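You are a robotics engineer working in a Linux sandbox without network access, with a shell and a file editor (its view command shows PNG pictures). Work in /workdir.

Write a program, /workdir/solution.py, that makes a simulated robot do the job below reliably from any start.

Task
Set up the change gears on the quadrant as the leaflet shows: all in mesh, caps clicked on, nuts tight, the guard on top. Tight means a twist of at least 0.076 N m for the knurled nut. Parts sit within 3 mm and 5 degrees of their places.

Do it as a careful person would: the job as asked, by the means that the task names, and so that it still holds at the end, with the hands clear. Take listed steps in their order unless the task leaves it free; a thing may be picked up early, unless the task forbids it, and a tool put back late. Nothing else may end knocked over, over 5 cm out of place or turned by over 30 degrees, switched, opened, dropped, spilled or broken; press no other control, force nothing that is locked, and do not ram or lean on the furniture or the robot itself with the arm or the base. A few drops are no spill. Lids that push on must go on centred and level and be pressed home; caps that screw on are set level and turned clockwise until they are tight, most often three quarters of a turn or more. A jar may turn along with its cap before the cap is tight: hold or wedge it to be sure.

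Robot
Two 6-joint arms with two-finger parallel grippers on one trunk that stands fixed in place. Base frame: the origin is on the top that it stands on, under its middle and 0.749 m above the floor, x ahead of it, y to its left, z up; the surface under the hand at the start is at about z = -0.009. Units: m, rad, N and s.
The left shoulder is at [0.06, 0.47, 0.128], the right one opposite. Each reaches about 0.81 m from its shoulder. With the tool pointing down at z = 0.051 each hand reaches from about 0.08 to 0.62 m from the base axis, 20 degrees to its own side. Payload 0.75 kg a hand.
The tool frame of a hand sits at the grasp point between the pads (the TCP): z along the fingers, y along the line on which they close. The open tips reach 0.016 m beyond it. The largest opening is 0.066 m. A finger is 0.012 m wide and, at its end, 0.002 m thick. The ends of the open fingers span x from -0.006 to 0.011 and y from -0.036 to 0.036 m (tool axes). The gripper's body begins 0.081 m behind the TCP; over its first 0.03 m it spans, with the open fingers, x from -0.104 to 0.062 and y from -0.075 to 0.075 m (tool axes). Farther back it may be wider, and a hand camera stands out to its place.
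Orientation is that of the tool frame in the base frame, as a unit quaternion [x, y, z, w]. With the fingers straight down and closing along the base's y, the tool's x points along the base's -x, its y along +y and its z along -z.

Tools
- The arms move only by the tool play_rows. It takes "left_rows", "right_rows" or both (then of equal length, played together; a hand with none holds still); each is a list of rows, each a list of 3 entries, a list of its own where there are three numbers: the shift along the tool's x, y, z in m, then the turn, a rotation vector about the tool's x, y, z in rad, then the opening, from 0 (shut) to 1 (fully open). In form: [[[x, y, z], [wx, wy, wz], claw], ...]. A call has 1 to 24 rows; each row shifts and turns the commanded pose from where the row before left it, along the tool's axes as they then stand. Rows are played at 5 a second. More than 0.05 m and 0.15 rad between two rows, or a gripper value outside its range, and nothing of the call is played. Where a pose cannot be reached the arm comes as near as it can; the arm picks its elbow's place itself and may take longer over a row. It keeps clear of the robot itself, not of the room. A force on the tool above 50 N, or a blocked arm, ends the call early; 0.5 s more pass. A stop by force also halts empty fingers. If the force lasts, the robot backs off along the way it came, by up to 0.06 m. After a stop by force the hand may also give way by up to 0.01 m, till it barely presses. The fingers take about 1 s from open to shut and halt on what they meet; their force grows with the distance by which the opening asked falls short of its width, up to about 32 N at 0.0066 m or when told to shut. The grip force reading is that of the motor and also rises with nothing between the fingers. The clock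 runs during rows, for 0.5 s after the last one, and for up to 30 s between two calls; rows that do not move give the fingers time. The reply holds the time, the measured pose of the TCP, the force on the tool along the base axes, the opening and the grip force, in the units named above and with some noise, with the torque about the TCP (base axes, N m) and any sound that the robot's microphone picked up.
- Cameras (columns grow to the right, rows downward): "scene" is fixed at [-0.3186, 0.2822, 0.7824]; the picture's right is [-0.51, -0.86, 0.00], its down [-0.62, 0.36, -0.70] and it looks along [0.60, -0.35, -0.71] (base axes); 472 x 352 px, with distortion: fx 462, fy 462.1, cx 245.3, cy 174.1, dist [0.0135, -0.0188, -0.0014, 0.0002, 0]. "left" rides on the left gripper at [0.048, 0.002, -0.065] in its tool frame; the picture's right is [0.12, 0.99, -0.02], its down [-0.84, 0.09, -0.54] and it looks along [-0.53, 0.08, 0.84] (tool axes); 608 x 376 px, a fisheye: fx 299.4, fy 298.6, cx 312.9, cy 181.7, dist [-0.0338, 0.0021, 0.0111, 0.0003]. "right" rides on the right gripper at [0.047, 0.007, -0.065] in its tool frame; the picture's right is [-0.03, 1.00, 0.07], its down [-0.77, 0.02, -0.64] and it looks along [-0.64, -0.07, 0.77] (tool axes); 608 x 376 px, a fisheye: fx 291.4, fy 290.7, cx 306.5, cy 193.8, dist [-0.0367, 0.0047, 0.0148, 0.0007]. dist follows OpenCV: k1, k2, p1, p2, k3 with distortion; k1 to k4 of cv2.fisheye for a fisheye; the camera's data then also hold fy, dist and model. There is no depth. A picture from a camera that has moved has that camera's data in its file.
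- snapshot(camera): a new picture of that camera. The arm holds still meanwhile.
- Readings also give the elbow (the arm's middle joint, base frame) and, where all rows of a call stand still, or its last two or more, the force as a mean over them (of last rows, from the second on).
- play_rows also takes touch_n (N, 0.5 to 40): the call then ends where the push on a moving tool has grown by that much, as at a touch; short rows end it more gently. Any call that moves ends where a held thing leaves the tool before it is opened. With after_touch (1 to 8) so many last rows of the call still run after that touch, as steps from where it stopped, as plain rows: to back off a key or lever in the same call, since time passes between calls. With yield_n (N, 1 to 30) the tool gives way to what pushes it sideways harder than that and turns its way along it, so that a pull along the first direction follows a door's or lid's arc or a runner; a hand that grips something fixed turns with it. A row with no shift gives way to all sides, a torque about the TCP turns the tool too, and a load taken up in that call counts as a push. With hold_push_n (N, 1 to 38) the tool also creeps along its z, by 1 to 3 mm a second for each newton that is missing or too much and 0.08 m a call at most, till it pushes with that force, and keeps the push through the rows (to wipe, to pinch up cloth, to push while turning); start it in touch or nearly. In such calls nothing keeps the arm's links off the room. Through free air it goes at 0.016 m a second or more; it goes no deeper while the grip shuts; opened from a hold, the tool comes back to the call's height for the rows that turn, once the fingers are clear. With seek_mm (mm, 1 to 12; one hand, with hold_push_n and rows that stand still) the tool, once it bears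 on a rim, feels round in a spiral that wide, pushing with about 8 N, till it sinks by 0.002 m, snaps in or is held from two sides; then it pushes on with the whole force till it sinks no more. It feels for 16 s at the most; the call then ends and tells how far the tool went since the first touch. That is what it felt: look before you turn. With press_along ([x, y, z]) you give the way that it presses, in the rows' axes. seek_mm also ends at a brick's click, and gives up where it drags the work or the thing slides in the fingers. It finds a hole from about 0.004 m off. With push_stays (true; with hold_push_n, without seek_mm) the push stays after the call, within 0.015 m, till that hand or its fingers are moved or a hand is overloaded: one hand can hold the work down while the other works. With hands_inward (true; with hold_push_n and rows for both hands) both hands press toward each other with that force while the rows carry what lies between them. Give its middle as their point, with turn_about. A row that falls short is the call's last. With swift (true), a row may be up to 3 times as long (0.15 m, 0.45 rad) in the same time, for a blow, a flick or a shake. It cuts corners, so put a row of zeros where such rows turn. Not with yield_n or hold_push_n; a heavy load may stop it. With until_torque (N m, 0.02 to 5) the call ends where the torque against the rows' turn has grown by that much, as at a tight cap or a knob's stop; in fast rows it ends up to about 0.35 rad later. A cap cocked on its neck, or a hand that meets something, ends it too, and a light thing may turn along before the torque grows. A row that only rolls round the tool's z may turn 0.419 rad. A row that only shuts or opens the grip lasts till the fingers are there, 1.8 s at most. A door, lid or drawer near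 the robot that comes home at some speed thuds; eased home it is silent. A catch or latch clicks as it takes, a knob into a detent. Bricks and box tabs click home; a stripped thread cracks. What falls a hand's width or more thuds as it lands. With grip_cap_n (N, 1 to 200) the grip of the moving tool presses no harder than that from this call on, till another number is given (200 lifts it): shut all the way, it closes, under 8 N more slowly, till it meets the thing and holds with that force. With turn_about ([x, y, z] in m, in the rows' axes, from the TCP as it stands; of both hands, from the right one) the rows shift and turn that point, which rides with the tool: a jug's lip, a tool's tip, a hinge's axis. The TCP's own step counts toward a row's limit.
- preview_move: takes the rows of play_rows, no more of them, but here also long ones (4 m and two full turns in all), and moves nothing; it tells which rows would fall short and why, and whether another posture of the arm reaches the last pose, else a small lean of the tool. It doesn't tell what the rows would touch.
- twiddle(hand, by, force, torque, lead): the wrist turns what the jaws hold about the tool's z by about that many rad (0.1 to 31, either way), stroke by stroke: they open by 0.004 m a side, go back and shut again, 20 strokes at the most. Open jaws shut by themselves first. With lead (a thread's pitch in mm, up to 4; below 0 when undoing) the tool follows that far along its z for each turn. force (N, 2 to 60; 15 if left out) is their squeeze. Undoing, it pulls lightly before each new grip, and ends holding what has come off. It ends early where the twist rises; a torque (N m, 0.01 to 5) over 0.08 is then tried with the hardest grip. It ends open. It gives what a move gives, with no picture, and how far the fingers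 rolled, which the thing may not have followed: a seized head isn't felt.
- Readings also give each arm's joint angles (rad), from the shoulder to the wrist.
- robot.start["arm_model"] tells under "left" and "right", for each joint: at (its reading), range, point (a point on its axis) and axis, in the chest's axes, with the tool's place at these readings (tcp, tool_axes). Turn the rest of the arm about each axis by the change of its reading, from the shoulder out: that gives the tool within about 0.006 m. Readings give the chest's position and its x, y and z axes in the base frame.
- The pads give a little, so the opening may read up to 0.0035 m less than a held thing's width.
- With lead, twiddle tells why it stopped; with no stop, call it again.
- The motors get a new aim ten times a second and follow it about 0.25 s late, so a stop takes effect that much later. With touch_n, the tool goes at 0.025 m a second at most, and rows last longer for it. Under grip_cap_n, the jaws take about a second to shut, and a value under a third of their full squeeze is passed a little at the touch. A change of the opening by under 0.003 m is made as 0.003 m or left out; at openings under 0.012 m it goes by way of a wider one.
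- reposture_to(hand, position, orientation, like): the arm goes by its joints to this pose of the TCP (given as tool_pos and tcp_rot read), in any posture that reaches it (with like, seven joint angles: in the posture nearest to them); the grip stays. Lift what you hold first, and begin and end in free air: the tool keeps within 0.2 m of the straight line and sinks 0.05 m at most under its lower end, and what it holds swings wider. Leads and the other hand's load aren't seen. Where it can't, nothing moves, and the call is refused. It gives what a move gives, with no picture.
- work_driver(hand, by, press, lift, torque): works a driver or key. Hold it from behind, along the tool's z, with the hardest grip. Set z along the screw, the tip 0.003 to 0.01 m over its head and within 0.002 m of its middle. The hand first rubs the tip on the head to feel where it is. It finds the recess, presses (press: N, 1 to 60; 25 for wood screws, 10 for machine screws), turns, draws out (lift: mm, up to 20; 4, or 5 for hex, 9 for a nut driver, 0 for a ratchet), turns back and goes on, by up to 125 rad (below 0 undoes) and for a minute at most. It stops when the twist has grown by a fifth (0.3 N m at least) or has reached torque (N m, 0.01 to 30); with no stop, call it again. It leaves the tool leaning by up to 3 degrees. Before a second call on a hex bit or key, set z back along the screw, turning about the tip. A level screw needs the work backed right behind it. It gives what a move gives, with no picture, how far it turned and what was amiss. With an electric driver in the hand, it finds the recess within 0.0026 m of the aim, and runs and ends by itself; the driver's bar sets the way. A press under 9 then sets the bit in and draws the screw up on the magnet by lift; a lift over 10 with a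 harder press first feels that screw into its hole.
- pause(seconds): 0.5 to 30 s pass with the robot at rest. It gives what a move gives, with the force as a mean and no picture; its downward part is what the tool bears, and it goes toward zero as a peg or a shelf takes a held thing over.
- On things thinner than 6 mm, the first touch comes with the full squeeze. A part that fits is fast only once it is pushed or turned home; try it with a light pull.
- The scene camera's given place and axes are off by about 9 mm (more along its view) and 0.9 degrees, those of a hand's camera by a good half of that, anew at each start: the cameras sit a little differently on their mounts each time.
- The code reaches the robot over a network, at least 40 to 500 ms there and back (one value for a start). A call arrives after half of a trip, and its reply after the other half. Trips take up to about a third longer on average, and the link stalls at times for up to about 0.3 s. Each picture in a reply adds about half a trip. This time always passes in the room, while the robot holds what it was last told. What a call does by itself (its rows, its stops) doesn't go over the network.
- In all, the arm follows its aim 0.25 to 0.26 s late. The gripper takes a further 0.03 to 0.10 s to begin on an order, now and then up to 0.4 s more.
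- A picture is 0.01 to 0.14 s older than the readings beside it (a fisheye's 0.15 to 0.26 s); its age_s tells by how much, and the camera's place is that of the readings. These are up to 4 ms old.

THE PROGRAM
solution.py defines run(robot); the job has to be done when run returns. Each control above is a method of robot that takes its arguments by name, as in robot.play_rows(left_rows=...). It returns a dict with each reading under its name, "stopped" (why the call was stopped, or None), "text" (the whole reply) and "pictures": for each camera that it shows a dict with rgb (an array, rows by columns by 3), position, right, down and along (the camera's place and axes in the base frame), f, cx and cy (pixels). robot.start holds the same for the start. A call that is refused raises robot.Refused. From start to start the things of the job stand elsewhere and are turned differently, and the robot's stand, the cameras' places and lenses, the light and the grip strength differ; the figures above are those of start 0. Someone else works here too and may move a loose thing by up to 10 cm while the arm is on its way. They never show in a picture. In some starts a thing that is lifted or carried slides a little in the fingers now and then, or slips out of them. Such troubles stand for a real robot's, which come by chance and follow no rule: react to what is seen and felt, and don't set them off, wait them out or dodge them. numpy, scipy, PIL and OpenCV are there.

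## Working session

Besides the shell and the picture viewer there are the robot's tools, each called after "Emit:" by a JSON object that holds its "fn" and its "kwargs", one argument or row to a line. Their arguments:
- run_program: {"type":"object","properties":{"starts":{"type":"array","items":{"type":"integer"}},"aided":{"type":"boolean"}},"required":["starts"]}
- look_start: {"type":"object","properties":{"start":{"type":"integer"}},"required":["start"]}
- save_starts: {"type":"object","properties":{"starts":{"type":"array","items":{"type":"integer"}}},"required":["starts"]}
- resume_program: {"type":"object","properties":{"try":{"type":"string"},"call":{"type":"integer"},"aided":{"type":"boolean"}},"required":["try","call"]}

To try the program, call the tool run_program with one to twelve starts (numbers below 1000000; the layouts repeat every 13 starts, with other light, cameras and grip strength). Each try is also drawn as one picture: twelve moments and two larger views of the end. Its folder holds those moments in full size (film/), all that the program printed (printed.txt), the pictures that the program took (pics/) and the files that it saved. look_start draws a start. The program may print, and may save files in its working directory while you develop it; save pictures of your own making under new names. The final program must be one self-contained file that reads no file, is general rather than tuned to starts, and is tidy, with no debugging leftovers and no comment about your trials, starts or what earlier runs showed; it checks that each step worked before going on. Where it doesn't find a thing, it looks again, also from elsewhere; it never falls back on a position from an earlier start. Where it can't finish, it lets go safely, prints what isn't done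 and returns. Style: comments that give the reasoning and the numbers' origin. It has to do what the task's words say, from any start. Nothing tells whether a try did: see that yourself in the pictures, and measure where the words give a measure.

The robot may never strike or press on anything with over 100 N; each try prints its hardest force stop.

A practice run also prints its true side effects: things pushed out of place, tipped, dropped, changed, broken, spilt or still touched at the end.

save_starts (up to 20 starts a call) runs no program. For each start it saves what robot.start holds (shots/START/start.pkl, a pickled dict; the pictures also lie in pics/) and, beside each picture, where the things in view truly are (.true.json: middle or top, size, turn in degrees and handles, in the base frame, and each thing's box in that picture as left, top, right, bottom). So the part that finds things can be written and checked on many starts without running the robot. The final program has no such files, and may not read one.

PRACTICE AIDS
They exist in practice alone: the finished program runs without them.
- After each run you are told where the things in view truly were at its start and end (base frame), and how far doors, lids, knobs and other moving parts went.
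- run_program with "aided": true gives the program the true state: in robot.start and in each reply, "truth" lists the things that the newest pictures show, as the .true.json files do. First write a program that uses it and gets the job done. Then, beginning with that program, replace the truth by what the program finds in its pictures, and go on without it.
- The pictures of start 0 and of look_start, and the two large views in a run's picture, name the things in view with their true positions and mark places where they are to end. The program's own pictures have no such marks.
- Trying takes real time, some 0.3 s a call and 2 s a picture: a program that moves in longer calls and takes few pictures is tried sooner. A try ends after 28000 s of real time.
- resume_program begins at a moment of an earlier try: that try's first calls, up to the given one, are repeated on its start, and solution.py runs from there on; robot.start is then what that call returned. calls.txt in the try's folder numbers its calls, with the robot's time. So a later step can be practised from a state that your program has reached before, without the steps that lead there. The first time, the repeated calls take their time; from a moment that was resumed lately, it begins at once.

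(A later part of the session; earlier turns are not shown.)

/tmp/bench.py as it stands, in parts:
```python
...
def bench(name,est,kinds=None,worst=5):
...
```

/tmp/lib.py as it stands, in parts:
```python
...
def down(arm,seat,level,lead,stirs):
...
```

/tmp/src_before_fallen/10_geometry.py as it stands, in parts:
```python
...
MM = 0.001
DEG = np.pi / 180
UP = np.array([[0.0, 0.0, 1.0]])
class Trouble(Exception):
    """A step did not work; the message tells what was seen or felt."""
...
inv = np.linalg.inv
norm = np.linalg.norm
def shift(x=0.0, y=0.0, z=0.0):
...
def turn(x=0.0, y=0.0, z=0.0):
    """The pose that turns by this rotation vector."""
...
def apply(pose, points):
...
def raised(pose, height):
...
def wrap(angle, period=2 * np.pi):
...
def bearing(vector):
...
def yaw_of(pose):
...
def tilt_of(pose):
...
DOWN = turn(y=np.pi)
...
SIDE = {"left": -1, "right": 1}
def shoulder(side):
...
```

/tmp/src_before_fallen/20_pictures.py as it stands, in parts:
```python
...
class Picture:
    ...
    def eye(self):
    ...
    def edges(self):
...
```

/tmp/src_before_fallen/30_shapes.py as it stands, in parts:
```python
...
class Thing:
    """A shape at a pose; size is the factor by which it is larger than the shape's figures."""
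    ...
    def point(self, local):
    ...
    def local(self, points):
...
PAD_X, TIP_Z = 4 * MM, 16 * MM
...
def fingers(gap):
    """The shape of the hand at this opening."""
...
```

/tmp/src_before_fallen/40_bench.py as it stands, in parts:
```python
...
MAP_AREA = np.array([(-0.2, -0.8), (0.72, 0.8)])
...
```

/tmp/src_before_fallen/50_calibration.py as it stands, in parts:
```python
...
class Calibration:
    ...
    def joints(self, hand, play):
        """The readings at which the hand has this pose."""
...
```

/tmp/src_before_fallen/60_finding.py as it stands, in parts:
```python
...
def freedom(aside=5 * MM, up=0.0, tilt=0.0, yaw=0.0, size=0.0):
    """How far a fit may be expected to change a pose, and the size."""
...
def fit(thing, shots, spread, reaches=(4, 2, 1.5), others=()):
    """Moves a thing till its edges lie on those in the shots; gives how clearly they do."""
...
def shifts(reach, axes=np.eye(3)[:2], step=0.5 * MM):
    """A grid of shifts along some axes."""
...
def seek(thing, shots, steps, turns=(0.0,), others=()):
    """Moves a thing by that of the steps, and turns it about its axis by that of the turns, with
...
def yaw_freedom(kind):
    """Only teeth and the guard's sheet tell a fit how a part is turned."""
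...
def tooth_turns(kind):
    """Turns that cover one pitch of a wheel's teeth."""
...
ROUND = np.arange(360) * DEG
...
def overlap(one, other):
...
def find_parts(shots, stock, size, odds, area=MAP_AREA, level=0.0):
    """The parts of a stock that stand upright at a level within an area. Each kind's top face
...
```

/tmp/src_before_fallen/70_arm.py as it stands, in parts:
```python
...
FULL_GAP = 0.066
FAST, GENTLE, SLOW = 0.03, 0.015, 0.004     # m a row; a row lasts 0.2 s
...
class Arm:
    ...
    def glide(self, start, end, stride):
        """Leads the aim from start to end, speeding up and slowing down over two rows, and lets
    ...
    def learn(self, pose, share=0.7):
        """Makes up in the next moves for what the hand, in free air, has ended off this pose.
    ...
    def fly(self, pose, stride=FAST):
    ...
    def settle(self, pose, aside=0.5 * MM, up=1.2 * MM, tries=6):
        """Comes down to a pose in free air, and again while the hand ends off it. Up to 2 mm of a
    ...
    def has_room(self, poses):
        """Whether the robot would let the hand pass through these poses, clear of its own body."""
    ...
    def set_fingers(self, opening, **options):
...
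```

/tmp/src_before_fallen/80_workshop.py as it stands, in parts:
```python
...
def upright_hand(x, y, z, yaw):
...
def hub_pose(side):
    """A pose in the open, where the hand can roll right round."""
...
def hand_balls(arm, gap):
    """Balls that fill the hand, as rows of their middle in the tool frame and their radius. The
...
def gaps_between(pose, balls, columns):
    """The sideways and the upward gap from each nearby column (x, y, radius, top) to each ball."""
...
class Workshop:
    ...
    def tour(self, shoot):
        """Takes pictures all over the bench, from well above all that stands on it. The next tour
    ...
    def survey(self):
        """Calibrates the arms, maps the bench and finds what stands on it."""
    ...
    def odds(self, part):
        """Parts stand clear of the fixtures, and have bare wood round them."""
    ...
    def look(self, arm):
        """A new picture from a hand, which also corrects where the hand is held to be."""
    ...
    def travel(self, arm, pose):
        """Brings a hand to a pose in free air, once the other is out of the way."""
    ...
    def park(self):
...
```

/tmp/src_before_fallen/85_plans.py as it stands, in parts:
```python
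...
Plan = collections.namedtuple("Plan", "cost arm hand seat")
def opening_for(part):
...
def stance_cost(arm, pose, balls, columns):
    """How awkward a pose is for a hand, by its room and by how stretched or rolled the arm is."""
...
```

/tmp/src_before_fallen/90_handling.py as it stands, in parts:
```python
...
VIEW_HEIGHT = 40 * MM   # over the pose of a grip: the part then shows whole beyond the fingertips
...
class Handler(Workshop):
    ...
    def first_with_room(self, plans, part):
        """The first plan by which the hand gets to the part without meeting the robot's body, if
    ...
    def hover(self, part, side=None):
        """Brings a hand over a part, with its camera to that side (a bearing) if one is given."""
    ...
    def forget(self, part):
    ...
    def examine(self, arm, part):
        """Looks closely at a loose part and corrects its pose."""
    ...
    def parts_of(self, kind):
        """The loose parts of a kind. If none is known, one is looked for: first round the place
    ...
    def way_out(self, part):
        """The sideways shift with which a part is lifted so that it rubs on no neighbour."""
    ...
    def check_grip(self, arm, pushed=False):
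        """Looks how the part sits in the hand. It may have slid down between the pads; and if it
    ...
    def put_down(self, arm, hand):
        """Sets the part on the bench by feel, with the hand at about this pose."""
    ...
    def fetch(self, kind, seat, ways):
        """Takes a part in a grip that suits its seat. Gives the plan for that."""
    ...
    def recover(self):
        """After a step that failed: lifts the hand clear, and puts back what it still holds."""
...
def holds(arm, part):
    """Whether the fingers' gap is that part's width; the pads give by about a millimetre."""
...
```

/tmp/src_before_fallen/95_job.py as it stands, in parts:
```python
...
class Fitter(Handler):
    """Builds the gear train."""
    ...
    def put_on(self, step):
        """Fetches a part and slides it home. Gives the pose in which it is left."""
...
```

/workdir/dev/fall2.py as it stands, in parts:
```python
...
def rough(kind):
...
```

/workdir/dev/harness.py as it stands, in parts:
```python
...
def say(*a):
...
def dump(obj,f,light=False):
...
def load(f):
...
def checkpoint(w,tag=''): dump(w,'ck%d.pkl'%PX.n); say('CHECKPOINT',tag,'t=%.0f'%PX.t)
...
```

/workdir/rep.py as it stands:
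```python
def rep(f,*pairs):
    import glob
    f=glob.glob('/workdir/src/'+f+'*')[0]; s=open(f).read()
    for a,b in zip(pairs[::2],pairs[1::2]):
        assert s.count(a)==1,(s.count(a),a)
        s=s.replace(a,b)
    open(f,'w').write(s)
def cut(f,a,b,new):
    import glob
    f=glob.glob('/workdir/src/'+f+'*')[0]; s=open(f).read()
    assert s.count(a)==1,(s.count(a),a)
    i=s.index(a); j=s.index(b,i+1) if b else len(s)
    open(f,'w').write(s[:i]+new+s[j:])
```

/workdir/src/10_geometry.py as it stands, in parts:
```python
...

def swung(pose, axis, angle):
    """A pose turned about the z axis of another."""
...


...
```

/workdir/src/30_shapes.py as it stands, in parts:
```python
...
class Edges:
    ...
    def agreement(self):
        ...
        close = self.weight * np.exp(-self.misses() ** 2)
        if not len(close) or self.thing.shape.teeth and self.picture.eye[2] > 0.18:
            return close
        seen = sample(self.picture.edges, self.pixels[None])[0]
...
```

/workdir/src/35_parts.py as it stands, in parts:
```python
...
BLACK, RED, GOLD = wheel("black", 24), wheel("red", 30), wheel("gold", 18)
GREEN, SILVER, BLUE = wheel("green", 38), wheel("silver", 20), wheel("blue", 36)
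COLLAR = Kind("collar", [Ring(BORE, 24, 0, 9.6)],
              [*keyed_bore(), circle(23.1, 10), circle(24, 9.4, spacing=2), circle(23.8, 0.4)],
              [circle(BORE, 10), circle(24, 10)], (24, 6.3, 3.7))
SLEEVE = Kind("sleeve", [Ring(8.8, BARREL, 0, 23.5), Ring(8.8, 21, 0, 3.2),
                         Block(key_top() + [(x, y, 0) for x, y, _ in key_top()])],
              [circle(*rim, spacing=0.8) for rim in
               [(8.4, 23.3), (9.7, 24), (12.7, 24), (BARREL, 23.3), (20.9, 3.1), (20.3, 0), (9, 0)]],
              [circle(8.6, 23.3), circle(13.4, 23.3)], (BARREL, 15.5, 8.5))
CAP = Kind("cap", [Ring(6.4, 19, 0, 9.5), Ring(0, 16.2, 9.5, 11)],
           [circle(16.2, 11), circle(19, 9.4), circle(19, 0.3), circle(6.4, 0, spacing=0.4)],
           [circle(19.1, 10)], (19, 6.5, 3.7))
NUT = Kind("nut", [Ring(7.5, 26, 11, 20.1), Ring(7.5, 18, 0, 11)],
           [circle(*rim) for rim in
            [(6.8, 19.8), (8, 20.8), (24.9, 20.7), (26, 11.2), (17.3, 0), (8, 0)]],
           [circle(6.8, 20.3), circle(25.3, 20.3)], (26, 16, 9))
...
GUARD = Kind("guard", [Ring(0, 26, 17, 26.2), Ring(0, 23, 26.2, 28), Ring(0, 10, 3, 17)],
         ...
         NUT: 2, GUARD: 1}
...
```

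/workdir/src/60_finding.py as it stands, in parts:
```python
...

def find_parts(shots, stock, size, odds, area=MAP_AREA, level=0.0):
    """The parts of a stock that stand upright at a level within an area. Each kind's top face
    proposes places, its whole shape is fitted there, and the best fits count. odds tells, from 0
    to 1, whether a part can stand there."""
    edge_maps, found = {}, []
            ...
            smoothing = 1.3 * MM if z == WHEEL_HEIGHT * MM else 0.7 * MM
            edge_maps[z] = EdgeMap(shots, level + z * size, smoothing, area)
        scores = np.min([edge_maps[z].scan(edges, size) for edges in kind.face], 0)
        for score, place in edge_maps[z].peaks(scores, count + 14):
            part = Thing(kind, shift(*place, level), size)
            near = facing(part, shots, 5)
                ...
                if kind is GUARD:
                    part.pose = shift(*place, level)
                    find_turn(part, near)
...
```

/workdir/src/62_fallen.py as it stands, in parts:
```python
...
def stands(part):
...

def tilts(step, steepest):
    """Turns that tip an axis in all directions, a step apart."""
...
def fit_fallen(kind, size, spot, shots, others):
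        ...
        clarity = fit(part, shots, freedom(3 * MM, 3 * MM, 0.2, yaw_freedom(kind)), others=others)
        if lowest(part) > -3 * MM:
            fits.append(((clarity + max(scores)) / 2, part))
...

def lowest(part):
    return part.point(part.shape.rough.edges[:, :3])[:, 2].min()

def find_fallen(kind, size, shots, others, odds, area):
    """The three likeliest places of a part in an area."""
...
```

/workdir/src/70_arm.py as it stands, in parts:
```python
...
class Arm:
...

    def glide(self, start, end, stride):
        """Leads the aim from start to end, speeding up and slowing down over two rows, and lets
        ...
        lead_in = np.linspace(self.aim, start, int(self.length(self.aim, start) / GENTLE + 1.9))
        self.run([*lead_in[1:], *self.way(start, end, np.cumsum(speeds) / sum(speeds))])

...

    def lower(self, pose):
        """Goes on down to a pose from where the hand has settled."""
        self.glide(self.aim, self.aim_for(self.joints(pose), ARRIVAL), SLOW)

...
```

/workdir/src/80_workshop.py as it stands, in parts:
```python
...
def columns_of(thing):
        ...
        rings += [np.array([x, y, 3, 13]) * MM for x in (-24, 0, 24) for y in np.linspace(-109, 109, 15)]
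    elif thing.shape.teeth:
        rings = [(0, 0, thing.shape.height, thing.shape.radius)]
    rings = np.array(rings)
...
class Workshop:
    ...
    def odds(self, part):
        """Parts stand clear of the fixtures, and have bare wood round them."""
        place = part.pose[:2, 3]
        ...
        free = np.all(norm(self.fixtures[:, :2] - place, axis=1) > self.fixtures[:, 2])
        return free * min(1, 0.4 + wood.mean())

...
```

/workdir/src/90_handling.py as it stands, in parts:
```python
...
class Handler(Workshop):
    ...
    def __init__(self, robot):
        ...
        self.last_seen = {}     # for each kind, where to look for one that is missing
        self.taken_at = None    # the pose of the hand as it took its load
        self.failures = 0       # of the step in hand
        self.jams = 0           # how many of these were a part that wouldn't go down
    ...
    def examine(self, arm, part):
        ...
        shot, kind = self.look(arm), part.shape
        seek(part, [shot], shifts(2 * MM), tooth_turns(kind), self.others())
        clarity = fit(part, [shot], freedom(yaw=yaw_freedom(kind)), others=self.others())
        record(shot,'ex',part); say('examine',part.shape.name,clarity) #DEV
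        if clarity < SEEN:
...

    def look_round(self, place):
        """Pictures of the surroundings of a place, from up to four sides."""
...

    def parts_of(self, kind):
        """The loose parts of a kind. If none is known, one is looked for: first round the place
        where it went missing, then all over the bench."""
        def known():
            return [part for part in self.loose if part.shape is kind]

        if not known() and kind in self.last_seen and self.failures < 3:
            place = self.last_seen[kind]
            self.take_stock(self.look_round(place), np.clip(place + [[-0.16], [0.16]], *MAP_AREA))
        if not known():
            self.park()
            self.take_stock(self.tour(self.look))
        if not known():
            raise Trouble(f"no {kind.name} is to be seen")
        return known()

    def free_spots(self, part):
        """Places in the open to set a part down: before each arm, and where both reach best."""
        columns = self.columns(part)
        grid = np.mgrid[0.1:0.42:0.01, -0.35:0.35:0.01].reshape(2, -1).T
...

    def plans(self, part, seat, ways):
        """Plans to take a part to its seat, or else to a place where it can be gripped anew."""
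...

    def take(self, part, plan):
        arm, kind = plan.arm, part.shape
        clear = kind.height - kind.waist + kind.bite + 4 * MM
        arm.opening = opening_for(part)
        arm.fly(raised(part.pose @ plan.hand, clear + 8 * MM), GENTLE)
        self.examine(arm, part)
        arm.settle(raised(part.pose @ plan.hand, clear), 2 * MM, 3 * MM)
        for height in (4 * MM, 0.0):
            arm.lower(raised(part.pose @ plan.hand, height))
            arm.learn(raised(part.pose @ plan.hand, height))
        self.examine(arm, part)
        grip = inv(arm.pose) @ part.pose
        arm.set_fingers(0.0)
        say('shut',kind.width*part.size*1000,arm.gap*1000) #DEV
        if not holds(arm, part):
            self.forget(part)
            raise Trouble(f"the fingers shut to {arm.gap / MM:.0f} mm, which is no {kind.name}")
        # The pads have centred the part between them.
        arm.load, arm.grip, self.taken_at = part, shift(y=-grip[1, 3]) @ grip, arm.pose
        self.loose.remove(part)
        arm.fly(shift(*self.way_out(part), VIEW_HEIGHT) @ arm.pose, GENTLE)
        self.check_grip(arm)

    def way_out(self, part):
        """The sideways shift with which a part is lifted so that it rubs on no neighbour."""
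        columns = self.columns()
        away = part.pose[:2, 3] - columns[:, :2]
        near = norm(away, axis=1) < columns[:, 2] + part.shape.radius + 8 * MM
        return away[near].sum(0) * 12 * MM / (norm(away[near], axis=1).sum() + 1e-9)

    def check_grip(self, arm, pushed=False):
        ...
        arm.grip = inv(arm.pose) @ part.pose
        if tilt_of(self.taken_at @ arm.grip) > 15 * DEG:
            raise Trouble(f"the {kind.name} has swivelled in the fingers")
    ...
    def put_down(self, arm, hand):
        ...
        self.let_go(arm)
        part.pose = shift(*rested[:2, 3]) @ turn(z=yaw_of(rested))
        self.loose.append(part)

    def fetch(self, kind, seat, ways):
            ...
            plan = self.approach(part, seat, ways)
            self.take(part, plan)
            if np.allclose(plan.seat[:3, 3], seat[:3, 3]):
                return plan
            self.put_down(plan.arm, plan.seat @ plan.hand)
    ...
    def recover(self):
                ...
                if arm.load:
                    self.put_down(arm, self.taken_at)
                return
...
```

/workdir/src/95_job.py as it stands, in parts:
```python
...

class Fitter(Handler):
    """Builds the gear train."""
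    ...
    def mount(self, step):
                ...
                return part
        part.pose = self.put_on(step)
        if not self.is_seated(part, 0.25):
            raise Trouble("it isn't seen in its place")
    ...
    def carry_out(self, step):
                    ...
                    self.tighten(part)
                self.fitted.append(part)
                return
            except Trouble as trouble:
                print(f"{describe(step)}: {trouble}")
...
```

```bash
cd /workdir && cat >> src/85_plans.py <<'E'


def leaning_hand(point, heading, lean):
    """The pose of a hand whose pads close level, with their tips 3 mm beyond a point."""
    return upright_hand(*point, heading) @ turn(y=lean) @ shift(x=-PAD_X, z=3 * MM - TIP_Z)


def righting_plans(arm, columns, part, places):
    """Ways to take a fallen part to the roomiest of some places and to turn it toward upright. The
    hand can lean 40 degrees either way, so a part that is upside down only gets onto its side."""
    def cost_of(pose):
        return 2 * stance_cost(arm, pose, balls, columns) + ((np.pi - tilt_of(pose)) / 0.35) ** 2

    def clears_bench(pose):
        return np.all(apply(pose, balls[:, :3])[:, 2] > 1.45 * balls[:, 3])

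    balls, leans, plans = hand_balls(arm, opening_for(part)), np.arange(-50, 51, 5) * DEG, []
    spot = min(itertools.product(np.c_[places, np.full(len(places), 7 * MM)], ROUND[::30]),
               key=lambda spot: sum(cost_of(leaning_hand(*spot, lean)) for lean in (-0.7, 0.7)))
    puts = [(cost_of(pose), pose) for pose in (leaning_hand(*spot, lean) for lean in leans)]
    waist = part.point([0, 0, part.shape.waist])
    waist[2] = max(waist[2], lowest(part) + 7 * MM)
    for heading, lean in itertools.product(bearing(part.pose[:, 2]) + ROUND[::30], leans[::2]):
        pose = leaning_hand(waist, heading, lean)
        hand = inv(part.pose) @ pose
        if abs(hand[2, 1]) > 0.1 or not clears_bench(pose):
            continue
        # Where the part lies against something, a finger may have to wedge it off.
        take, aside = min((cost_of(pose @ shift(y=y * MM)) + abs(y), y * MM) for y in range(-6, 7, 3))
        for put, there in puts:
            left = Thing(part.shape, there @ inv(hand), part.size)
            seat = raised(left.pose, -lowest(left))
            # The camera sees better where it is on the upper side.
            cost = take + put + tilt_of(seat) / (3 * DEG) + 2 * (lean < -0.2)
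            if cost < np.inf and clears_bench(seat @ hand):
                plans.append(Plan(cost, arm, hand @ shift(y=aside), seat))
    return plans
E
cat > src/92_retrieving.py <<'E'


# ------------------------------------------------------------------------------------------------
# Getting back a part that has been moved or has slipped out
# ------------------------------------------------------------------------------------------------

class Retriever(Handler):
    """Looks for missing parts, and stands fallen ones up."""

    def look_round(self, place):
        """Pictures of the surroundings of a place, from up to six sides."""
        shots, sides = [], []
        for arm in sorted(self.arms, key=lambda arm: norm(shoulder(arm.side)[:2] - place)):
            balls = hand_balls(arm, FULL_GAP)
            for back, yaw in itertools.product((0.12, 0.07, 0.17, 0.02), ROUND[::15]):
                pose = upright_hand(*place, 0.14, yaw) @ shift(x=back)
                if (all(abs(wrap(yaw - side)) > 50 * DEG for side in sides)
                        and stance_cost(arm, pose, balls, self.fixtures) < 3):
                    if arm is not self.busy:
                        self.park()
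                    if arm.has_room([hub_pose(arm.side), pose]):
                        arm.opening = FULL_GAP
                        self.travel(arm, pose)
                        shots.append(self.look(arm))
                        sides.append(yaw)
        return shots

    def inspect(self, kind, spot):
        """Looks closely at a spot. True if a part is there, which then joins the loose ones."""
        upright, others = Thing(kind, shift(*spot), self.size), self.others()
        shots = [unexplained(self.look(self.hover(upright, side)), others) for side in ROUND[::120]]
        clarity, part = fit_fallen(kind, self.size, spot, shots, others)
        dump((kind,spot,shots,self),'insp%d.pkl'%PX.n); say('INSPECT',kind.name,spot*1000,clarity,*((np.array(part.marks),middle_of(part)*1000,tilt_of(part.pose)/DEG) if part else ())) #DEV
        if clarity < 0.27:
            return False
        if stands(part):
            part.pose = levelled(part.pose)
        self.loose.append(part)
        return True

    def search(self, kind, shots, area):
        """Looks for a missing part in pictures of an area: as standing, and then as fallen."""
        def may_lie(part):
            plate = abs(self.quadrant.local(part.pose[:3, 3])[:2]) / MM
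            return np.all(plate < [PLATE_WIDTH / 2 + 20, PLATE_LENGTH / 2 + 20]) or self.odds(part) > 0.6

        def candidates():
            yield from find_parts(shots, {kind: 2}, self.size, self.odds, area)
            yield from find_fallen(kind, self.size, shots, self.others(), may_lie, area)

        dump((kind,area,shots,self),'search%d.pkl'%PX.n); say('SEARCH',kind.name,len(shots)) #DEV
        for part in candidates():
            if self.inspect(kind, middle_of(part)):
                break

    def stand_up(self, part):
        """Sets a fallen part down in the open, as near upright as one grip gets it."""
        plans = [plan for arm in self.arms for plan in
                 righting_plans(arm, self.columns(part), part, self.open_places(part, 0.04))]
        plan = self.first_with_room(sorted(plans, key=lambda plan: plan.cost), part)
        say('RIGHT',part.shape.name,plan.arm.side,plan.cost,'leans',*[np.arcsin((p@plan.hand)[2,0])/DEG for p in (part.pose,plan.seat)],'aside',apply(inv(plan.hand),[0,0,0])[1]*1000,'tilt',tilt_of(part.pose)/DEG,tilt_of(plan.seat)/DEG,plan.seat[:3,3]) #DEV
        plan.arm.opening = opening_for(part)
        self.travel(plan.arm, raised(part.pose @ plan.hand, VIEW_HEIGHT))
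        self.take(part, plan)
        self.put_back = plan.seat @ plan.hand
        self.put_down(plan.arm, self.put_back)
        self.forget(part)
        self.inspect(part.shape, middle_of(part))

    def retrieve(self, kind):
        """Makes sure that a part of this kind is at hand. A missing one is looked for round the
        place where it was last seen, and if there is no other, all over the bench."""
        for _ in range(6):
            missing = sum(part.shape is kind for part in self.others()) < STOCK[kind]
            if missing and kind in self.last_seen:
                place = self.last_seen[kind]
                self.search(kind, self.look_round(place), np.clip(place + [[-0.17], [0.17]], *MAP_AREA))
            if not self.parts_of(kind):
                self.park()
                self.search(kind, self.tour(self.look), MAP_AREA)
            if not self.parts_of(kind):
                raise Trouble(f"no {kind.name} is to be seen")
            # The guard is taken by its knob as it lies.
            fallen = [part for part in self.parts_of(kind) if not stands(part) and kind is not GUARD]
            if not fallen:
                return
            self.stand_up(fallen[0])
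        raise Trouble(f"the {kind.name} won't stand")
E
cat > /tmp/e.py <<'E'
from rep import *
rep('10','''def swung(pose, axis, angle):''','''def levelled(pose):
    """The pose set upright at z = 0."""
    return shift(*pose[:2, 3]) @ turn(z=yaw_of(pose))


def swung(pose, axis, angle):''')
rep('30',"""        if not len(close) or self.thing.shape.teeth and self.picture.eye[2] > 0.18:
""","""        afar = norm(self.picture.eye - self.thing.pose[:3, 3]) > 0.18
        if not len(close) or self.thing.shape.teeth and afar:
""")
rep('60','def find_parts(shots, stock, size, odds, area=MAP_AREA, level=0.0):','def find_parts(shots, stock, size, odds, area=MAP_AREA):',
'''stand upright at a level within an area. Each kind's top face
    proposes places, its whole shape is fitted there, and the best fits count. odds tells, from 0
    to 1, whether a part can stand there."""''','''stand on the bench within an area. Each kind's top face proposes
    places, its whole shape is fitted there, and the best fits count. odds tells, from 0 to 1,
    whether a part can stand there."""''','level + z * size','z * size','Thing(kind, shift(*place, level), size)','Thing(kind, shift(*place), size)','part.pose = shift(*place, level)','part.pose = shift(*place)')
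rep('70','def glide(self, start, end, stride):','def glide(self, start, end, stride, **options):',
'np.cumsum(speeds) / sum(speeds))])','np.cumsum(speeds) / sum(speeds))], **options)',
'def lower(self, pose):','def lower(self, pose, **options):','ARRIVAL), SLOW)','ARRIVAL), SLOW, **options)')
rep('80','''    elif thing.shape.teeth:
        rings = [(0,''','''    elif tilt_of(thing.pose) > 10 * DEG:
        rings = [(*point, 3 * MM) for point in thing.shape.rough.edges[:, :3]]
    elif thing.shape.teeth:
        rings = [(0,''','"""Parts stand clear of the fixtures, and have bare wood round them."""','"""Parts stand clear of the fixtures and of each other, with bare wood round them."""',
'''        return free * min(1, 0.4 + wood.mean())''','''        alone = not any(overlap(part, other) for other in self.loose)
        return free * alone * min(1, 0.4 + wood.mean())''')
cut('90','    def look_round(self, place):','    def plans(self, part, seat, ways):','''    def parts_of(self, kind):
        return [part for part in self.loose if part.shape is kind]

    def open_places(self, part, step):
        """A grid of the places where a part can be set down."""
        columns = self.columns(part)
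        grid = np.mgrid[0.1:0.42:step, -0.35:0.35:step].reshape(2, -1).T
        # Tall things need the room of the whole hand, low ones that of the fingers.
        needed = columns[:, 2] + np.where(columns[:, 3] > 0.1, 0.09, part.shape.radius + 0.022)
        return grid[(norm(grid[:, None] - columns[:, :2], axis=2) > needed).all(1)]

    def free_spots(self, part):
        """Places to grip a part anew: where both arms reach best, and before each of them."""
        grid = self.open_places(part, 0.01)
        costs = [np.max([norm(grid - shoulder(side)[:2], axis=1) for side in SIDE], 0)]
        costs += [norm(grid - [0.25, y], axis=1) for y in (0.1, -0.1, 0.25, -0.25)]
        return [shift(*grid[cost.argmin()]) for cost in costs]

''')
cut('90','    def take(self, part, plan):','    def way_out(self, part):','''    def take(self, part, plan):
        """Grips a part and lifts it."""
        def over(height):
            return shift(*height * upward) @ part.pose @ plan.hand

        arm, kind, pose = plan.arm, part.shape, part.pose @ plan.hand
        upward = UP[0] - pose[:3, 1] * pose[2, 1]       # along the pads
        clear = heights_of(part).max() - apply(pose, [PAD_X, 0, TIP_Z])[2] + 5 * MM
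        arm.opening = opening_for(part)
        arm.fly(over(clear + 8 * MM), GENTLE)
        self.examine(arm, part)
        arm.settle(over(clear), 2 * MM, 3 * MM)
        for height in (4 * MM, 0.0):
            arm.lower(over(height), touch_n=12)
            arm.learn(over(height))
        self.examine(arm, part)
        grip = inv(arm.pose) @ part.pose
        arm.set_fingers(0.0)
        say('shut',kind.width*part.size*1000,arm.gap*1000) #DEV
        if not holds(arm, part):
            self.forget(part)
            raise Trouble(f"the fingers shut to {arm.gap / MM:.0f} mm, which is no {kind.name}")
        # The pads have centred the part between them.
        arm.load, arm.grip = part, shift(y=-grip[1, 3]) @ grip
        self.first_grip, self.put_back = arm.grip, arm.pose
        self.loose.remove(part)
        arm.fly(shift(*self.way_out(part) * stands(part), VIEW_HEIGHT) @ arm.pose, GENTLE)

''')
rep('90','        self.taken_at = None    # the pose of the hand as it took its load\n','''        self.first_grip = None  # how the load sat in the hand when it was taken
        self.put_back = None    # a pose of the hand in which it can set its load down
''','''        seek(part, [shot], shifts(2 * MM), tooth_turns(kind), self.others())
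        clarity = fit(part, [shot], freedom(yaw=yaw_freedom(kind)), others=self.others())
''','''        # A fallen part's height is unsure too.
        across = np.eye(3)[:2] if stands(part) else shot.pose[:3, :2].T
        seek(part, [shot], shifts(2 * MM, across), tooth_turns(kind), self.others())
        spread = freedom(up=0 if stands(part) else 5 * MM, yaw=yaw_freedom(kind))
        clarity = fit(part, [shot], spread, others=self.others())
''','tilt_of(self.taken_at @ arm.grip)','tilt_of(inv(self.first_grip) @ arm.grip)','self.put_down(arm, self.taken_at)','self.put_down(arm, self.put_back)',
'        part.pose = shift(*rested[:2, 3]) @ turn(z=yaw_of(rested))\n','        part.pose = levelled(rested) if tilt_of(rested) < 30 * DEG else rested\n',
'''            self.take(part, plan)
''','''            self.take(part, plan)
            self.check_grip(plan.arm)
''')
cut('62','def lowest(part):','def find_fallen','')
rep('62','lowest(part) > -3','heights_of(part).min() > -3','''def tilts(step''','''def heights_of(part):
    return part.point(part.shape.rough.edges[:, :3])[:, 2]


def tilts(step''')
rep('85','lowest(part)','heights_of(part).min()','lowest(left)','heights_of(left).min()')
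rep('95','class Fitter(Handler)','class Fitter(Retriever)','''        part.pose = self.put_on(step)
''','''        self.retrieve(step.kind)
        part.pose = self.put_on(step)
''','''                self.fitted.append(part)
''','''                self.fitted.append(part)
                del self.last_seen[step.kind]
''')
E
PYTHONPATH=. python /tmp/e.py && cat > /tmp/a.py <<'E'
exec(open('d.py').read())
for f,c in [('029_start41/drop0',(235,25,32)),('029_start41/drop2',(302,3,9)),('029_start41/drop2',(196,-68,18)),('030_start40/drop0',(227,-59,21)),('030_start40/drop3',(339,-150,10))]:
    kind,place,shots,w=load('runs/'+f+'.pkl')
    cl,part=fit_fallen(kind,w.size,np.array(c)*MM,[unexplained(s,w.others()) for s in shots],w.others())
    t=time.time()
    plans=sorted([plan for arm in w.arms for plan in righting_plans(arm,w.columns(part),part,w.open_places(part,.04))],key=lambda p:p.cost)
    plan=plans[0]
    print('%.0fs'%(time.time()-t),len(plans),part.shape.name,plan.arm.side,round(plan.cost,1),'leans',np.array([np.arcsin((p@plan.hand)[2,0])/DEG for p in (part.pose,plan.seat)]),'aside %.1f tilt %.0f %.0f'%(apply(inv(plan.hand),[0,0,0])[1]*1000,tilt_of(part.pose)/DEG,tilt_of(plan.seat)/DEG),plan.seat[:3,3],'room',[round(np.maximum(*gaps_between(p@plan.hand,hand_balls(plan.arm,opening_for(part)),w.columns())).min()*1000) for p in (part.pose,plan.seat)],plan.arm.joints(plan.seat@plan.hand))
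E
python /tmp/a.py
```

```text
1s 355 nut left 19.2 leans [-30.  45.] aside 0.0 tilt 99 24 [0.38 0.2  0.  ] room [7, 15] [ 1.04  0.62  1.59 -0.75  1.45 -0.82]
2s 448 cap left 30.3 leans [-40.  40.] aside -6.0 tilt 89 9 [0.38 0.21 0.  ] room [1, 11] [ 1.01  0.61  1.59 -0.7   1.38 -0.85]
3s 2431 cap left 50.0 leans [-10.  40.] aside 0.1 tilt 178 129 [0.38 0.21 0.01] room [2, 13] [ 1.02  0.59  1.62 -0.7   1.38 -0.85]
1s 367 sleeve right 32.0 leans [ 40. -45.] aside -6.0 tilt 100 15 [ 0.18 -0.27  0.  ] room [1, 8] [ 1.59  0.17  2.36 -0.76  1.19  2.51]
2s 1551 nut right 45.7 leans [ 30. -40.] aside 0.0 tilt 178 112 [ 0.37 -0.3   0.02] room [10, 15] [ 0.84  0.37  1.98 -0.78  1.17  2.24]
```

```bash
cd /workdir && python - <<'E'
from u import *
m=st(0)['arm_model']['right']
print([j['range'] for j in m['joints']] if 'joints' in m else m)
E
cat > dev/drops.py <<'E'
def main(robot,w):
    global W
    if not w: W=w=Fitter(robot); w.survey(); w.shots=None; checkpoint(w)
    W=w; rng=np.random.default_rng(int(abs(w.quadrant.pose[1,3])*1e6))
    kinds=[SLEEVE,CAP,NUT,COLLAR,[RED,BLACK,GOLD,GREEN][rng.integers(4)]]
    for kind in [kinds[i] for i in rng.permutation(5)]:
        t0=PX.n
        try:
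            say('STEP',kind.name)
            seat=w.quadrant.pose@shift(*(np.r_[STUDS[rng.integers(4)],60]+np.r_[rng.normal(0,3 if kind.radius<.014 else 6,2),0])*MM)
            pl=w.fetch(kind,seat,0); arm=pl.arm
            H=shift(*seat[:3,3])@turn(z=yaw_of(pl.seat@pl.hand)+np.pi)@DOWN@turn(y=rng.uniform(-.3,.3))
            H=shift(*(seat[:3,3]-(H@arm.grip)[:3,3]))@H
            w.travel(arm,H); arm.load.pose=seat; w.forget(arm.load); arm.load=None; arm.set_fingers(FULL_GAP)
            checkpoint(w)
            for k in range(3):
                try: w.retrieve(kind); break
                except Trouble as t: print(kind.name,t); say('TROUBLE',t); w.recover()
            print(kind.name,PX.n-t0,'calls',len(w.parts_of(kind)),[u['tilt'] for u in PX.truth or [] if KN.get(u['name']) is kind])
        except Trouble as t:
            print(kind.name,'outer',t); w.recover()
KN={'red change wheel':RED,'keyed sleeve':SLEEVE,'spacing collar':COLLAR,'knurled nut':NUT,'black change wheel':BLACK,'gold change wheel':GOLD,'green change wheel':GREEN,'silver change wheel':SILVER,'blue change wheel':BLUE,'retaining cap':CAP,'gear guard':GUARD}
E
./mk dev/drops.py
```

```text
{'at': [0.85905, -0.02286, 0.0, 1.37165, 0.00087, 1.80816, 0.85539], 'range': [[-3.05433, 3.05433], [-1.81514, 1.22173], [0.0, 0.0], [0.03491, 3.10669], [-3.05433, 3.05433], [-1.8326, 2.19911], [-3.05433, 3.05433]], 'point': [[0.06, -0.47, -0.048], [0.06, -0.47, 0.0], [0.06, -0.47, 0.0], [0.0944, -0.4301, 0.3013], [0.2218, -0.2824, 0.3454], [0.2855, -0.2085, 0.3674], [0.2844, -0.2097, 0.2627]], 'axis': [[0.0, 0.0, 1.0], [-0.7572, 0.6532, 0.0], [0.0, 0.0, 0.0], [-0.7572, 0.6532, 0.0], [0.6371, 0.7386, 0.2203], [-0.7573, 0.653, 0.0008], [-0.0106, -0.011, -0.9999]], 'slides': [False, False, False, False, False, False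, False], 'tcp': [0.2835, -0.2107, 0.1677], 'tool_axes': [[-0.9999, -0.003, 0.0098], [-0.0032, 0.9999, -0.011], [-0.0098, -0.011, -0.9999]]}
```

```bash
cd /workdir && PYTHONPATH=. python -c "
from rep import *
rep('70','0.5, -0.8, 0.35','0.5, -1.0, 0.35','3.0, 0.8, 2.15','3.0, 1.0, 2.15')" && ./mk dev/drops.py
```

```text
(no output)
```

Emit:
{"fn": "run_program", "kwargs": {
  "starts": [14,16,17,21],
  "aided": true
}}

```text
start 14: the program ran to its end; ended at 2338 s after 1213 calls; force stops 0; side effects: none; picture: runs/031_start14/film.png
truly, at the start (base frame, m): black change wheel middle [0.336, 0.115, 0.001], turned -55.0 degrees; red change wheel middle [0.049, 0.2, 0.001], turned -119.0 degrees; gold change wheel middle [0.217, 0.301, 0.001], turned -174.0 degrees; green change wheel middle [0.229, 0.095, 0.001], turned 118.0 degrees; silver change wheel middle [0.086, -0.033, 0.001], turned 177.0 degrees; blue change wheel middle [0.119, 0.24, 0.001], turned -176.0 degrees; keyed sleeve middle [0.328, -0.244, 0.007], turned 170.0 degrees; keyed sleeve middle [0.384, -0.327, 0.007], turned 73.0 degrees; keyed sleeve middle [0.253, -0.226, 0.007], turned -88.0 degrees; keyed sleeve middle [0.301, -0.323, 0.007], turned 91.0 degrees; spacing collar middle [0.266, -0.274, 0.001], turned 166.0 degrees; spacing collar middle [0.414, -0.264, 0.001], turned -137.0 degrees; gear guard middle [0.394, -0.034, 0.009], turned -72.0 degrees; knurled nut middle [0.354, -0.483, 0.006], turned -179.0 degrees; retaining cap middle [0.13, 0.013, 0.001], turned -23.0 degrees; knurled nut middle [0.082, -0.158, 0.006], turned 107.0 degrees
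truly, at the end (base frame, m): black change wheel middle [0.336, 0.115, 0.001], turned -55.0 degrees; red change wheel middle [0.049, 0.2, 0.001], turned -119.0 degrees; gold change wheel middle [0.2, -0.058, 0.014], turned -72.0 degrees; green change wheel middle [0.229, 0.095, 0.001], turned 118.0 degrees; silver change wheel middle [0.086, -0.033, 0.001], turned 177.0 degrees; blue change wheel middle [0.119, 0.24, 0.001], turned -176.0 degrees; keyed sleeve middle [0.328, -0.244, 0.007], turned 170.0 degrees; keyed sleeve middle [0.384, -0.327, 0.007], turned 73.0 degrees; keyed sleeve middle [0.098, -0.229, 0.007], turned -22.0 degrees; keyed sleeve middle [0.301, -0.323, 0.007], turned 91.0 degrees; spacing collar middle [0.218, -0.351, 0.001], turned 87.0 degrees; spacing collar middle [0.414, -0.264, 0.001], turned -137.0 degrees; gear guard middle [0.394, -0.034, 0.009], turned -72.0 degrees; knurled nut middle [0.354, -0.483, 0.006], turned -179.0 degrees; retaining cap middle [0.387, 0.248, 0.001], turned -2.0 degrees; knurled nut middle [0.217, -0.271, 0.006], turned -136.0 degrees
collar 114 calls 2 [180, 0]
cap 162 calls 2 [0]
sleeve 110 calls 4 [0, 0, 0, 0]
nut 201 calls 2 [0, 0]
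gold wheel the gold wheel is not where it was
gold wheel the gold wheel is not where it was
gold wheel the fingers shut to 0 mm, which is no gold wheel
gold wheel 487 calls 0 []
calls 1213 real 1844 cpu 362 mem 491

start 16: the program ran to its end; ended at 2003 s after 1246 calls; force stops 0; side effects: none; picture: runs/031_start16/film.png
truly, at the start (base frame, m): black change wheel middle [0.279, 0.183, -0.004], turned 96.0 degrees; red change wheel middle [0.144, 0.047, -0.004], turned -68.0 degrees; gold change wheel middle [0.185, 0.238, -0.004], turned 101.0 degrees; green change wheel middle [0.325, 0.328, -0.004], turned 128.0 degrees; silver change wheel middle [0.321, -0.148, -0.004], turned -150.0 degrees; blue change wheel middle [0.243, -0.161, -0.004], turned 12.0 degrees; keyed sleeve middle [0.078, -0.178, 0.003], turned 116.0 degrees; keyed sleeve middle [0.32, -0.382, 0.003], turned -14.0 degrees; keyed sleeve middle [0.411, -0.145, 0.003], turned 88.0 degrees; keyed sleeve middle [0.227, -0.331, 0.003], turned -126.0 degrees; spacing collar middle [0.491, -0.227, -0.004], turned -111.0 degrees; spacing collar middle [0.506, 0.213, -0.004], turned -42.0 degrees; gear guard middle [0.377, 0.047, 0.005], turned -78.0 degrees; knurled nut middle [0.19, -0.087, 0.002], turned -177.0 degrees; retaining cap middle [0.135, -0.009, -0.003], turned 24.0 degrees; knurled nut middle [0.153, -0.154, 0.002], turned 55.0 degrees
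truly, at the end (base frame, m): black change wheel middle [0.279, 0.183, -0.004], turned 96.0 degrees; red change wheel middle [0.144, 0.047, -0.004], turned -68.0 degrees; gold change wheel middle [0.185, 0.238, -0.004], turned 101.0 degrees; green change wheel middle [0.299, 0.103, 0.01], turned 113.0 degrees; silver change wheel middle [0.321, -0.148, -0.004], turned -150.0 degrees; blue change wheel middle [0.243, -0.161, -0.004], turned 12.0 degrees; keyed sleeve middle [0.078, -0.178, 0.003], turned 116.0 degrees; keyed sleeve middle [0.32, -0.382, 0.003], turned -14.0 degrees; keyed sleeve middle [0.197, 0.019, 0.003], turned -10.0 degrees; keyed sleeve middle [0.227, -0.331, 0.003], turned -126.0 degrees; spacing collar middle [0.491, -0.227, -0.004], turned -111.0 degrees; spacing collar middle [0.384, 0.248, -0.004], turned 105.0 degrees; gear guard middle [0.377, 0.047, 0.005], turned -78.0 degrees; knurled nut middle [0.282, 0.011, 0.017], turned -13.0 degrees; retaining cap middle [0.339, 0.286, -0.003], turned 98.0 degrees; knurled nut middle [0.153, -0.154, 0.002], turned 55.0 degrees
collar 117 calls 2 [0, 0]
green wheel the green wheel is not where it was
green wheel the green wheel is not where it was
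green wheel the green wheel is not where it was
green wheel 581 calls 0 [0]
cap 118 calls 2 [0]
nut the fingers shut to 33 mm, which is no nut
nut the fingers shut to 33 mm, which is no nut
nut the nut is not where it was
nut 219 calls 1 [68, 0]
sleeve 73 calls 4 [0, 0, 0, 0]
calls 1246 real 1716 cpu 401 mem 481

start 17: the program ran to its end; ended at 1896 s after 1027 calls; force stops 0; side effects: none; picture: runs/031_start17/film.png
truly, at the start (base frame, m): black change wheel middle [0.122, 0.011, 0.0], turned 172.0 degrees; red change wheel middle [0.2, 0.319, 0.0], turned 91.0 degrees; gold change wheel middle [0.3, -0.445, 0.0], turned -124.0 degrees; green change wheel middle [0.45, 0.355, 0.0], turned -70.0 degrees; silver change wheel middle [0.181, -0.297, 0.0], turned 70.0 degrees; blue change wheel middle [0.141, 0.156, 0.0], turned -123.0 degrees; keyed sleeve middle [0.369, -0.202, 0.007], turned 17.0 degrees; keyed sleeve middle [0.172, -0.01, 0.007], turned -77.0 degrees; keyed sleeve middle [0.198, -0.164, 0.007], turned 162.0 degrees; keyed sleeve middle [0.25, -0.228, 0.007], turned 46.0 degrees; spacing collar middle [0.368, 0.215, 0.0], turned 52.0 degrees; spacing collar middle [0.021, 0.091, 0.0], turned 79.0 degrees; gear guard middle [0.393, 0.031, 0.009], turned -63.0 degrees; knurled nut middle [0.363, -0.313, 0.006], turned 9.0 degrees; retaining cap middle [0.255, 0.331, 0.001], turned -83.0 degrees; knurled nut middle [0.463, -0.199, 0.006], turned -176.0 degrees
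truly, at the end (base frame, m): black change wheel middle [0.356, -0.064, 0.0], turned -123.0 degrees; red change wheel middle [0.2, 0.319, 0.0], turned 91.0 degrees; gold change wheel middle [0.3, -0.445, 0.0], turned -124.0 degrees; green change wheel middle [0.45, 0.355, 0.0], turned -70.0 degrees; silver change wheel middle [0.181, -0.297, 0.0], turned 70.0 degrees; blue change wheel middle [0.141, 0.156, 0.0], turned -123.0 degrees; keyed sleeve middle [0.369, -0.202, 0.007], turned 17.0 degrees; keyed sleeve middle [0.185, -0.006, 0.01], turned -63.0 degrees; keyed sleeve middle [0.198, -0.164, 0.007], turned 162.0 degrees; keyed sleeve middle [0.25, -0.228, 0.007], turned 46.0 degrees; spacing collar middle [0.368, 0.215, 0.0], turned 52.0 degrees; spacing collar middle [-0.001, 0.117, 0.0], turned 81.0 degrees; gear guard middle [0.393, 0.031, 0.009], turned -63.0 degrees; knurled nut middle [0.363, -0.313, 0.006], turned 9.0 degrees; retaining cap middle [0.297, -0.345, 0.004], turned -120.0 degrees; knurled nut middle [0.024, 0.104, 0.008], turned 127.0 degrees
nut 58 calls 1 [0, 90]
collar outer the collar is not where it was
sleeve outer stopped in row 7 (right hand): the held thing left the tool; the commanded pose is now the measured one
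cap stopped in row 3 (left hand): the force on the tool changed by as much as was asked; the commanded pose now lies on the row's line, as far along as the tool got
cap the fingers shut to 0 mm, which is no cap
cap the cap is not where it was
cap 295 calls 1 [90]
black wheel the black wheel is not where it was
black wheel the black wheel is not where it was
black wheel the black wheel is not where it was
black wheel 465 calls 0 [180]
calls 1027 real 1540 cpu 362 mem 486

start 21: the program ran to its end; ended at 3729 s after 2328 calls; force stops 0; side effects: none; picture: runs/031_start21/film.png
truly, at the start (base frame, m): black change wheel middle [0.518, 0.283, -0.002], turned -7.0 degrees; red change wheel middle [0.481, 0.11, -0.002], turned -96.0 degrees; gold change wheel middle [0.481, -0.248, -0.002], turned -151.0 degrees; green change wheel middle [0.221, 0.345, -0.002], turned 178.0 degrees; silver change wheel middle [0.19, 0.044, -0.002], turned 119.0 degrees; blue change wheel middle [0.288, 0.169, -0.002], turned -114.0 degrees; keyed sleeve middle [0.184, -0.019, 0.006], turned 41.0 degrees; keyed sleeve middle [0.272, -0.213, 0.006], turned -59.0 degrees; keyed sleeve middle [0.198, -0.403, 0.006], turned 101.0 degrees; keyed sleeve middle [0.34, -0.26, 0.006], turned -55.0 degrees; spacing collar middle [0.466, 0.174, -0.002], turned 7.0 degrees; spacing collar middle [0.092, -0.046, -0.002], turned -65.0 degrees; gear guard middle [0.374, 0.012, 0.007], turned 94.0 degrees; knurled nut middle [0.042, -0.199, 0.004], turned -26.0 degrees; retaining cap middle [0.487, -0.162, -0.001], turned 50.0 degrees; knurled nut middle [0.34, -0.334, 0.004], turned -117.0 degrees
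truly, at the end (base frame, m): black change wheel middle [0.518, 0.283, -0.002], turned -7.0 degrees; red change wheel middle [0.481, 0.11, -0.002], turned -96.0 degrees; gold change wheel middle [0.481, -0.248, -0.002], turned -151.0 degrees; green change wheel middle [0.1, -0.227, -0.002], turned -154.0 degrees; silver change wheel middle [0.186, 0.039, -0.002], turned 121.0 degrees; blue change wheel middle [0.288, 0.169, -0.002], turned -114.0 degrees; keyed sleeve middle [0.208, 0.168, 0.006], turned 47.0 degrees; keyed sleeve middle [0.272, -0.213, 0.006], turned -59.0 degrees; keyed sleeve middle [0.198, -0.403, 0.006], turned 101.0 degrees; keyed sleeve middle [0.34, -0.26, 0.006], turned -55.0 degrees; spacing collar middle [0.466, 0.174, -0.002], turned 7.0 degrees; spacing collar middle [0.1, -0.228, 0.008], turned -72.0 degrees; gear guard middle [0.374, 0.03, 0.007], turned 95.0 degrees; knurled nut middle [0.098, 0.211, 0.004], turned 147.0 degrees; retaining cap middle [0.296, 0.251, -0.001], turned 179.0 degrees; knurled nut middle [0.34, -0.334, 0.004], turned -117.0 degrees
sleeve 162 calls 4 [0, 0, 0]
cap 182 calls 2 [0]
nut stopped in row 7 (left hand): the held thing left the tool; the commanded pose is now the measured one
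nut stopped in row 4 (left hand): the held thing left the tool; the commanded pose is now the measured one
nut 295 calls 2 [0, 0]
green wheel the green wheel is not where it was
green wheel the green wheel is not where it was
green wheel the green wheel is not where it was
green wheel 793 calls 0 [0]
collar the collar won't stand
collar the collar won't stand
collar the collar won't stand
collar 758 calls 2 [0, 0]
calls 2328 real 3006 cpu 639 mem 522
```

```bash
cd /workdir; f(){ grep -E "STEP|INSPECT|RIGHT|SEARCH|TROUBLE|examine|shut|rested" runs/031_start$1/trace.txt | awk -v k="$2" '/STEP/{p=($3==k)} p' | tr -s ' ' | cut -c1-150 | head -${3:-22} | tail -n +6; echo; }; f 14 gold 20; f 16 green 16; f 17 black 14; f 21 green 14;  f 21 collar 16
```

```text
779 SEARCH gold wheel 5
796 INSPECT gold wheel [197.62 -55.97 17.08] 0.17 [0.09 0.25] [196.69 -56.83 16.74] 36.29
822 INSPECT gold wheel [220.74 -12.06 27.8 ] 0.13 [0.13 0.14] [214.21 -8.47 27.18] 89.89
841 INSPECT gold wheel [ 308.1 -164.98 10.63] 0.21 [0.1 0.32] [ 308.81 -166.31 11.02] 20.65
982 SEARCH gold wheel 44
999 INSPECT gold wheel [294.19 480.33 4.82] 0.0
1013 INSPECT gold wheel [305.55 439.39 4.82] 0.0
1033 INSPECT gold wheel [198.35 -56.09 17.73] 0.22 [0.18 0.26] [198.2 -57.43 14.93] 13.79
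1054 INSPECT gold wheel [474.92 55.99 90.53] 0.29 [0.31 0.27] [477.49 48.63 78.52] 60.7
1055 RIGHT gold wheel left 22.07 leans 20.0 40.0 aside -0.0 tilt 60.7 40.7 [0.38 0.33 0.01]
1062 examine gold wheel 0.02
1062 TROUBLE the gold wheel is not where it was
1084 SEARCH gold wheel 3
1103 INSPECT gold wheel [364.65 51.36 4.82] 0.25 [0.32 0.18] [373.8 56.83 19.35] 75.02
1119 INSPECT gold wheel [457.87 47.57 81.37] 0.21 [0.17 0.26] [469.47 54.23 90.7 ] 69.54

299 SEARCH green wheel 5
316 INSPECT green wheel [298.64 105.62 18.81] 0.14 [0.15 0.13] [296.75 105.2 14.56] 10.89
331 INSPECT green wheel [176.56 74.98 60.07] 0.48 [0.63 0.32] [194.96 62.94 32.36] 73.51
332 RIGHT green wheel left 10.67 leans 30.0 -40.0 aside -0.0 tilt 73.51 3.51 [0.3 0.29 0. ]
337 examine green wheel 0.08
337 TROUBLE the green wheel is not where it was
362 SEARCH green wheel 5
379 INSPECT green wheel [298.54 105.56 18.66] 0.13 [0.13 0.13] [296.64 105.91 13.43] 11.42
520 SEARCH green wheel 44
534 INSPECT green wheel [563.8 427.7 4.99] 0.0
550 INSPECT green wheel [623.92 508.73 4.99] 0.0

614 SEARCH black wheel 5
635 INSPECT black wheel [357.1 -64.56 4.99] 0.0
661 INSPECT black wheel [183.83 -12.15 4.99] 0.0
677 INSPECT black wheel [357.24 -64.43 4.84] 0.0
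702 INSPECT black wheel [209.81 28.15 26.2 ] 0.0
844 SEARCH black wheel 44
861 INSPECT black wheel [356.96 -64.55 4.99] 0.19 [0.18 0.21] [357.09 -63.55 6.34] 12.91
880 INSPECT black wheel [365.37 451.67 4.99] 0.0
897 INSPECT black wheel [493.27 55.49 96.37] 0.39 [0.41 0.37] [510.43 55.06 79.85] 82.34

826 SEARCH green wheel 5
841 INSPECT green wheel [413.62 -42.33 5. ] 0.19 [0.25 0.13] [410.48 -40.14 10.67] 3.58
857 INSPECT green wheel [410.21 -40.19 9.83] 0.19 [0.25 0.12] [409.78 -40.43 10.18] 3.75
999 SEARCH green wheel 44
1016 INSPECT green wheel [411.52 -38.47 5. ] 0.13 [0.15 0.12] [410.56 -41.03 17.1 ] 14.85
1035 INSPECT green wheel [604.03 471.44 5. ] 0.0
1053 INSPECT green wheel [409.65 -40.34 10.68] 0.14 [0.15 0.12] [410.54 -41.18 16.59] 15.25
1079 INSPECT green wheel [510.07 0.81 71.94] 0.28 [0.24 0.31] [534.27 15.42 54.17] 56.7
1084 RIGHT green wheel left 31.48 leans 40.0 45.0 aside -0.0 tilt 56.7 51.7 [0.38 0.29 0.02]

1623 SEARCH collar 5
1638 INSPECT collar [284.61 12.28 18.8 ] 0.64 [0.65 0.63] [284.78 12.31 18.75] 0.57
1643 RIGHT collar right 2.35 leans -0.0 -0.0 aside -0.03 tilt 0.57 0.57 [ 0.1 -0.23 0. ]
1649 examine collar 0.6
1656 examine collar 0.58
1657 shut 24.02 22.7
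1666 rested 8.0 10.42 0.84
1684 INSPECT collar [ 99.37 -230.36 4.8 ] 0.72 [0.69 0.75] [ 99.1 -230.5 14.85] 1.57
1685 RIGHT collar right 1.01 leans -0.0 -0.0 aside -0.09 tilt 1.57 1.57 [ 0.1 -0.23 0. ]
1690 examine collar 0.66
1694 examine collar 0.62
```

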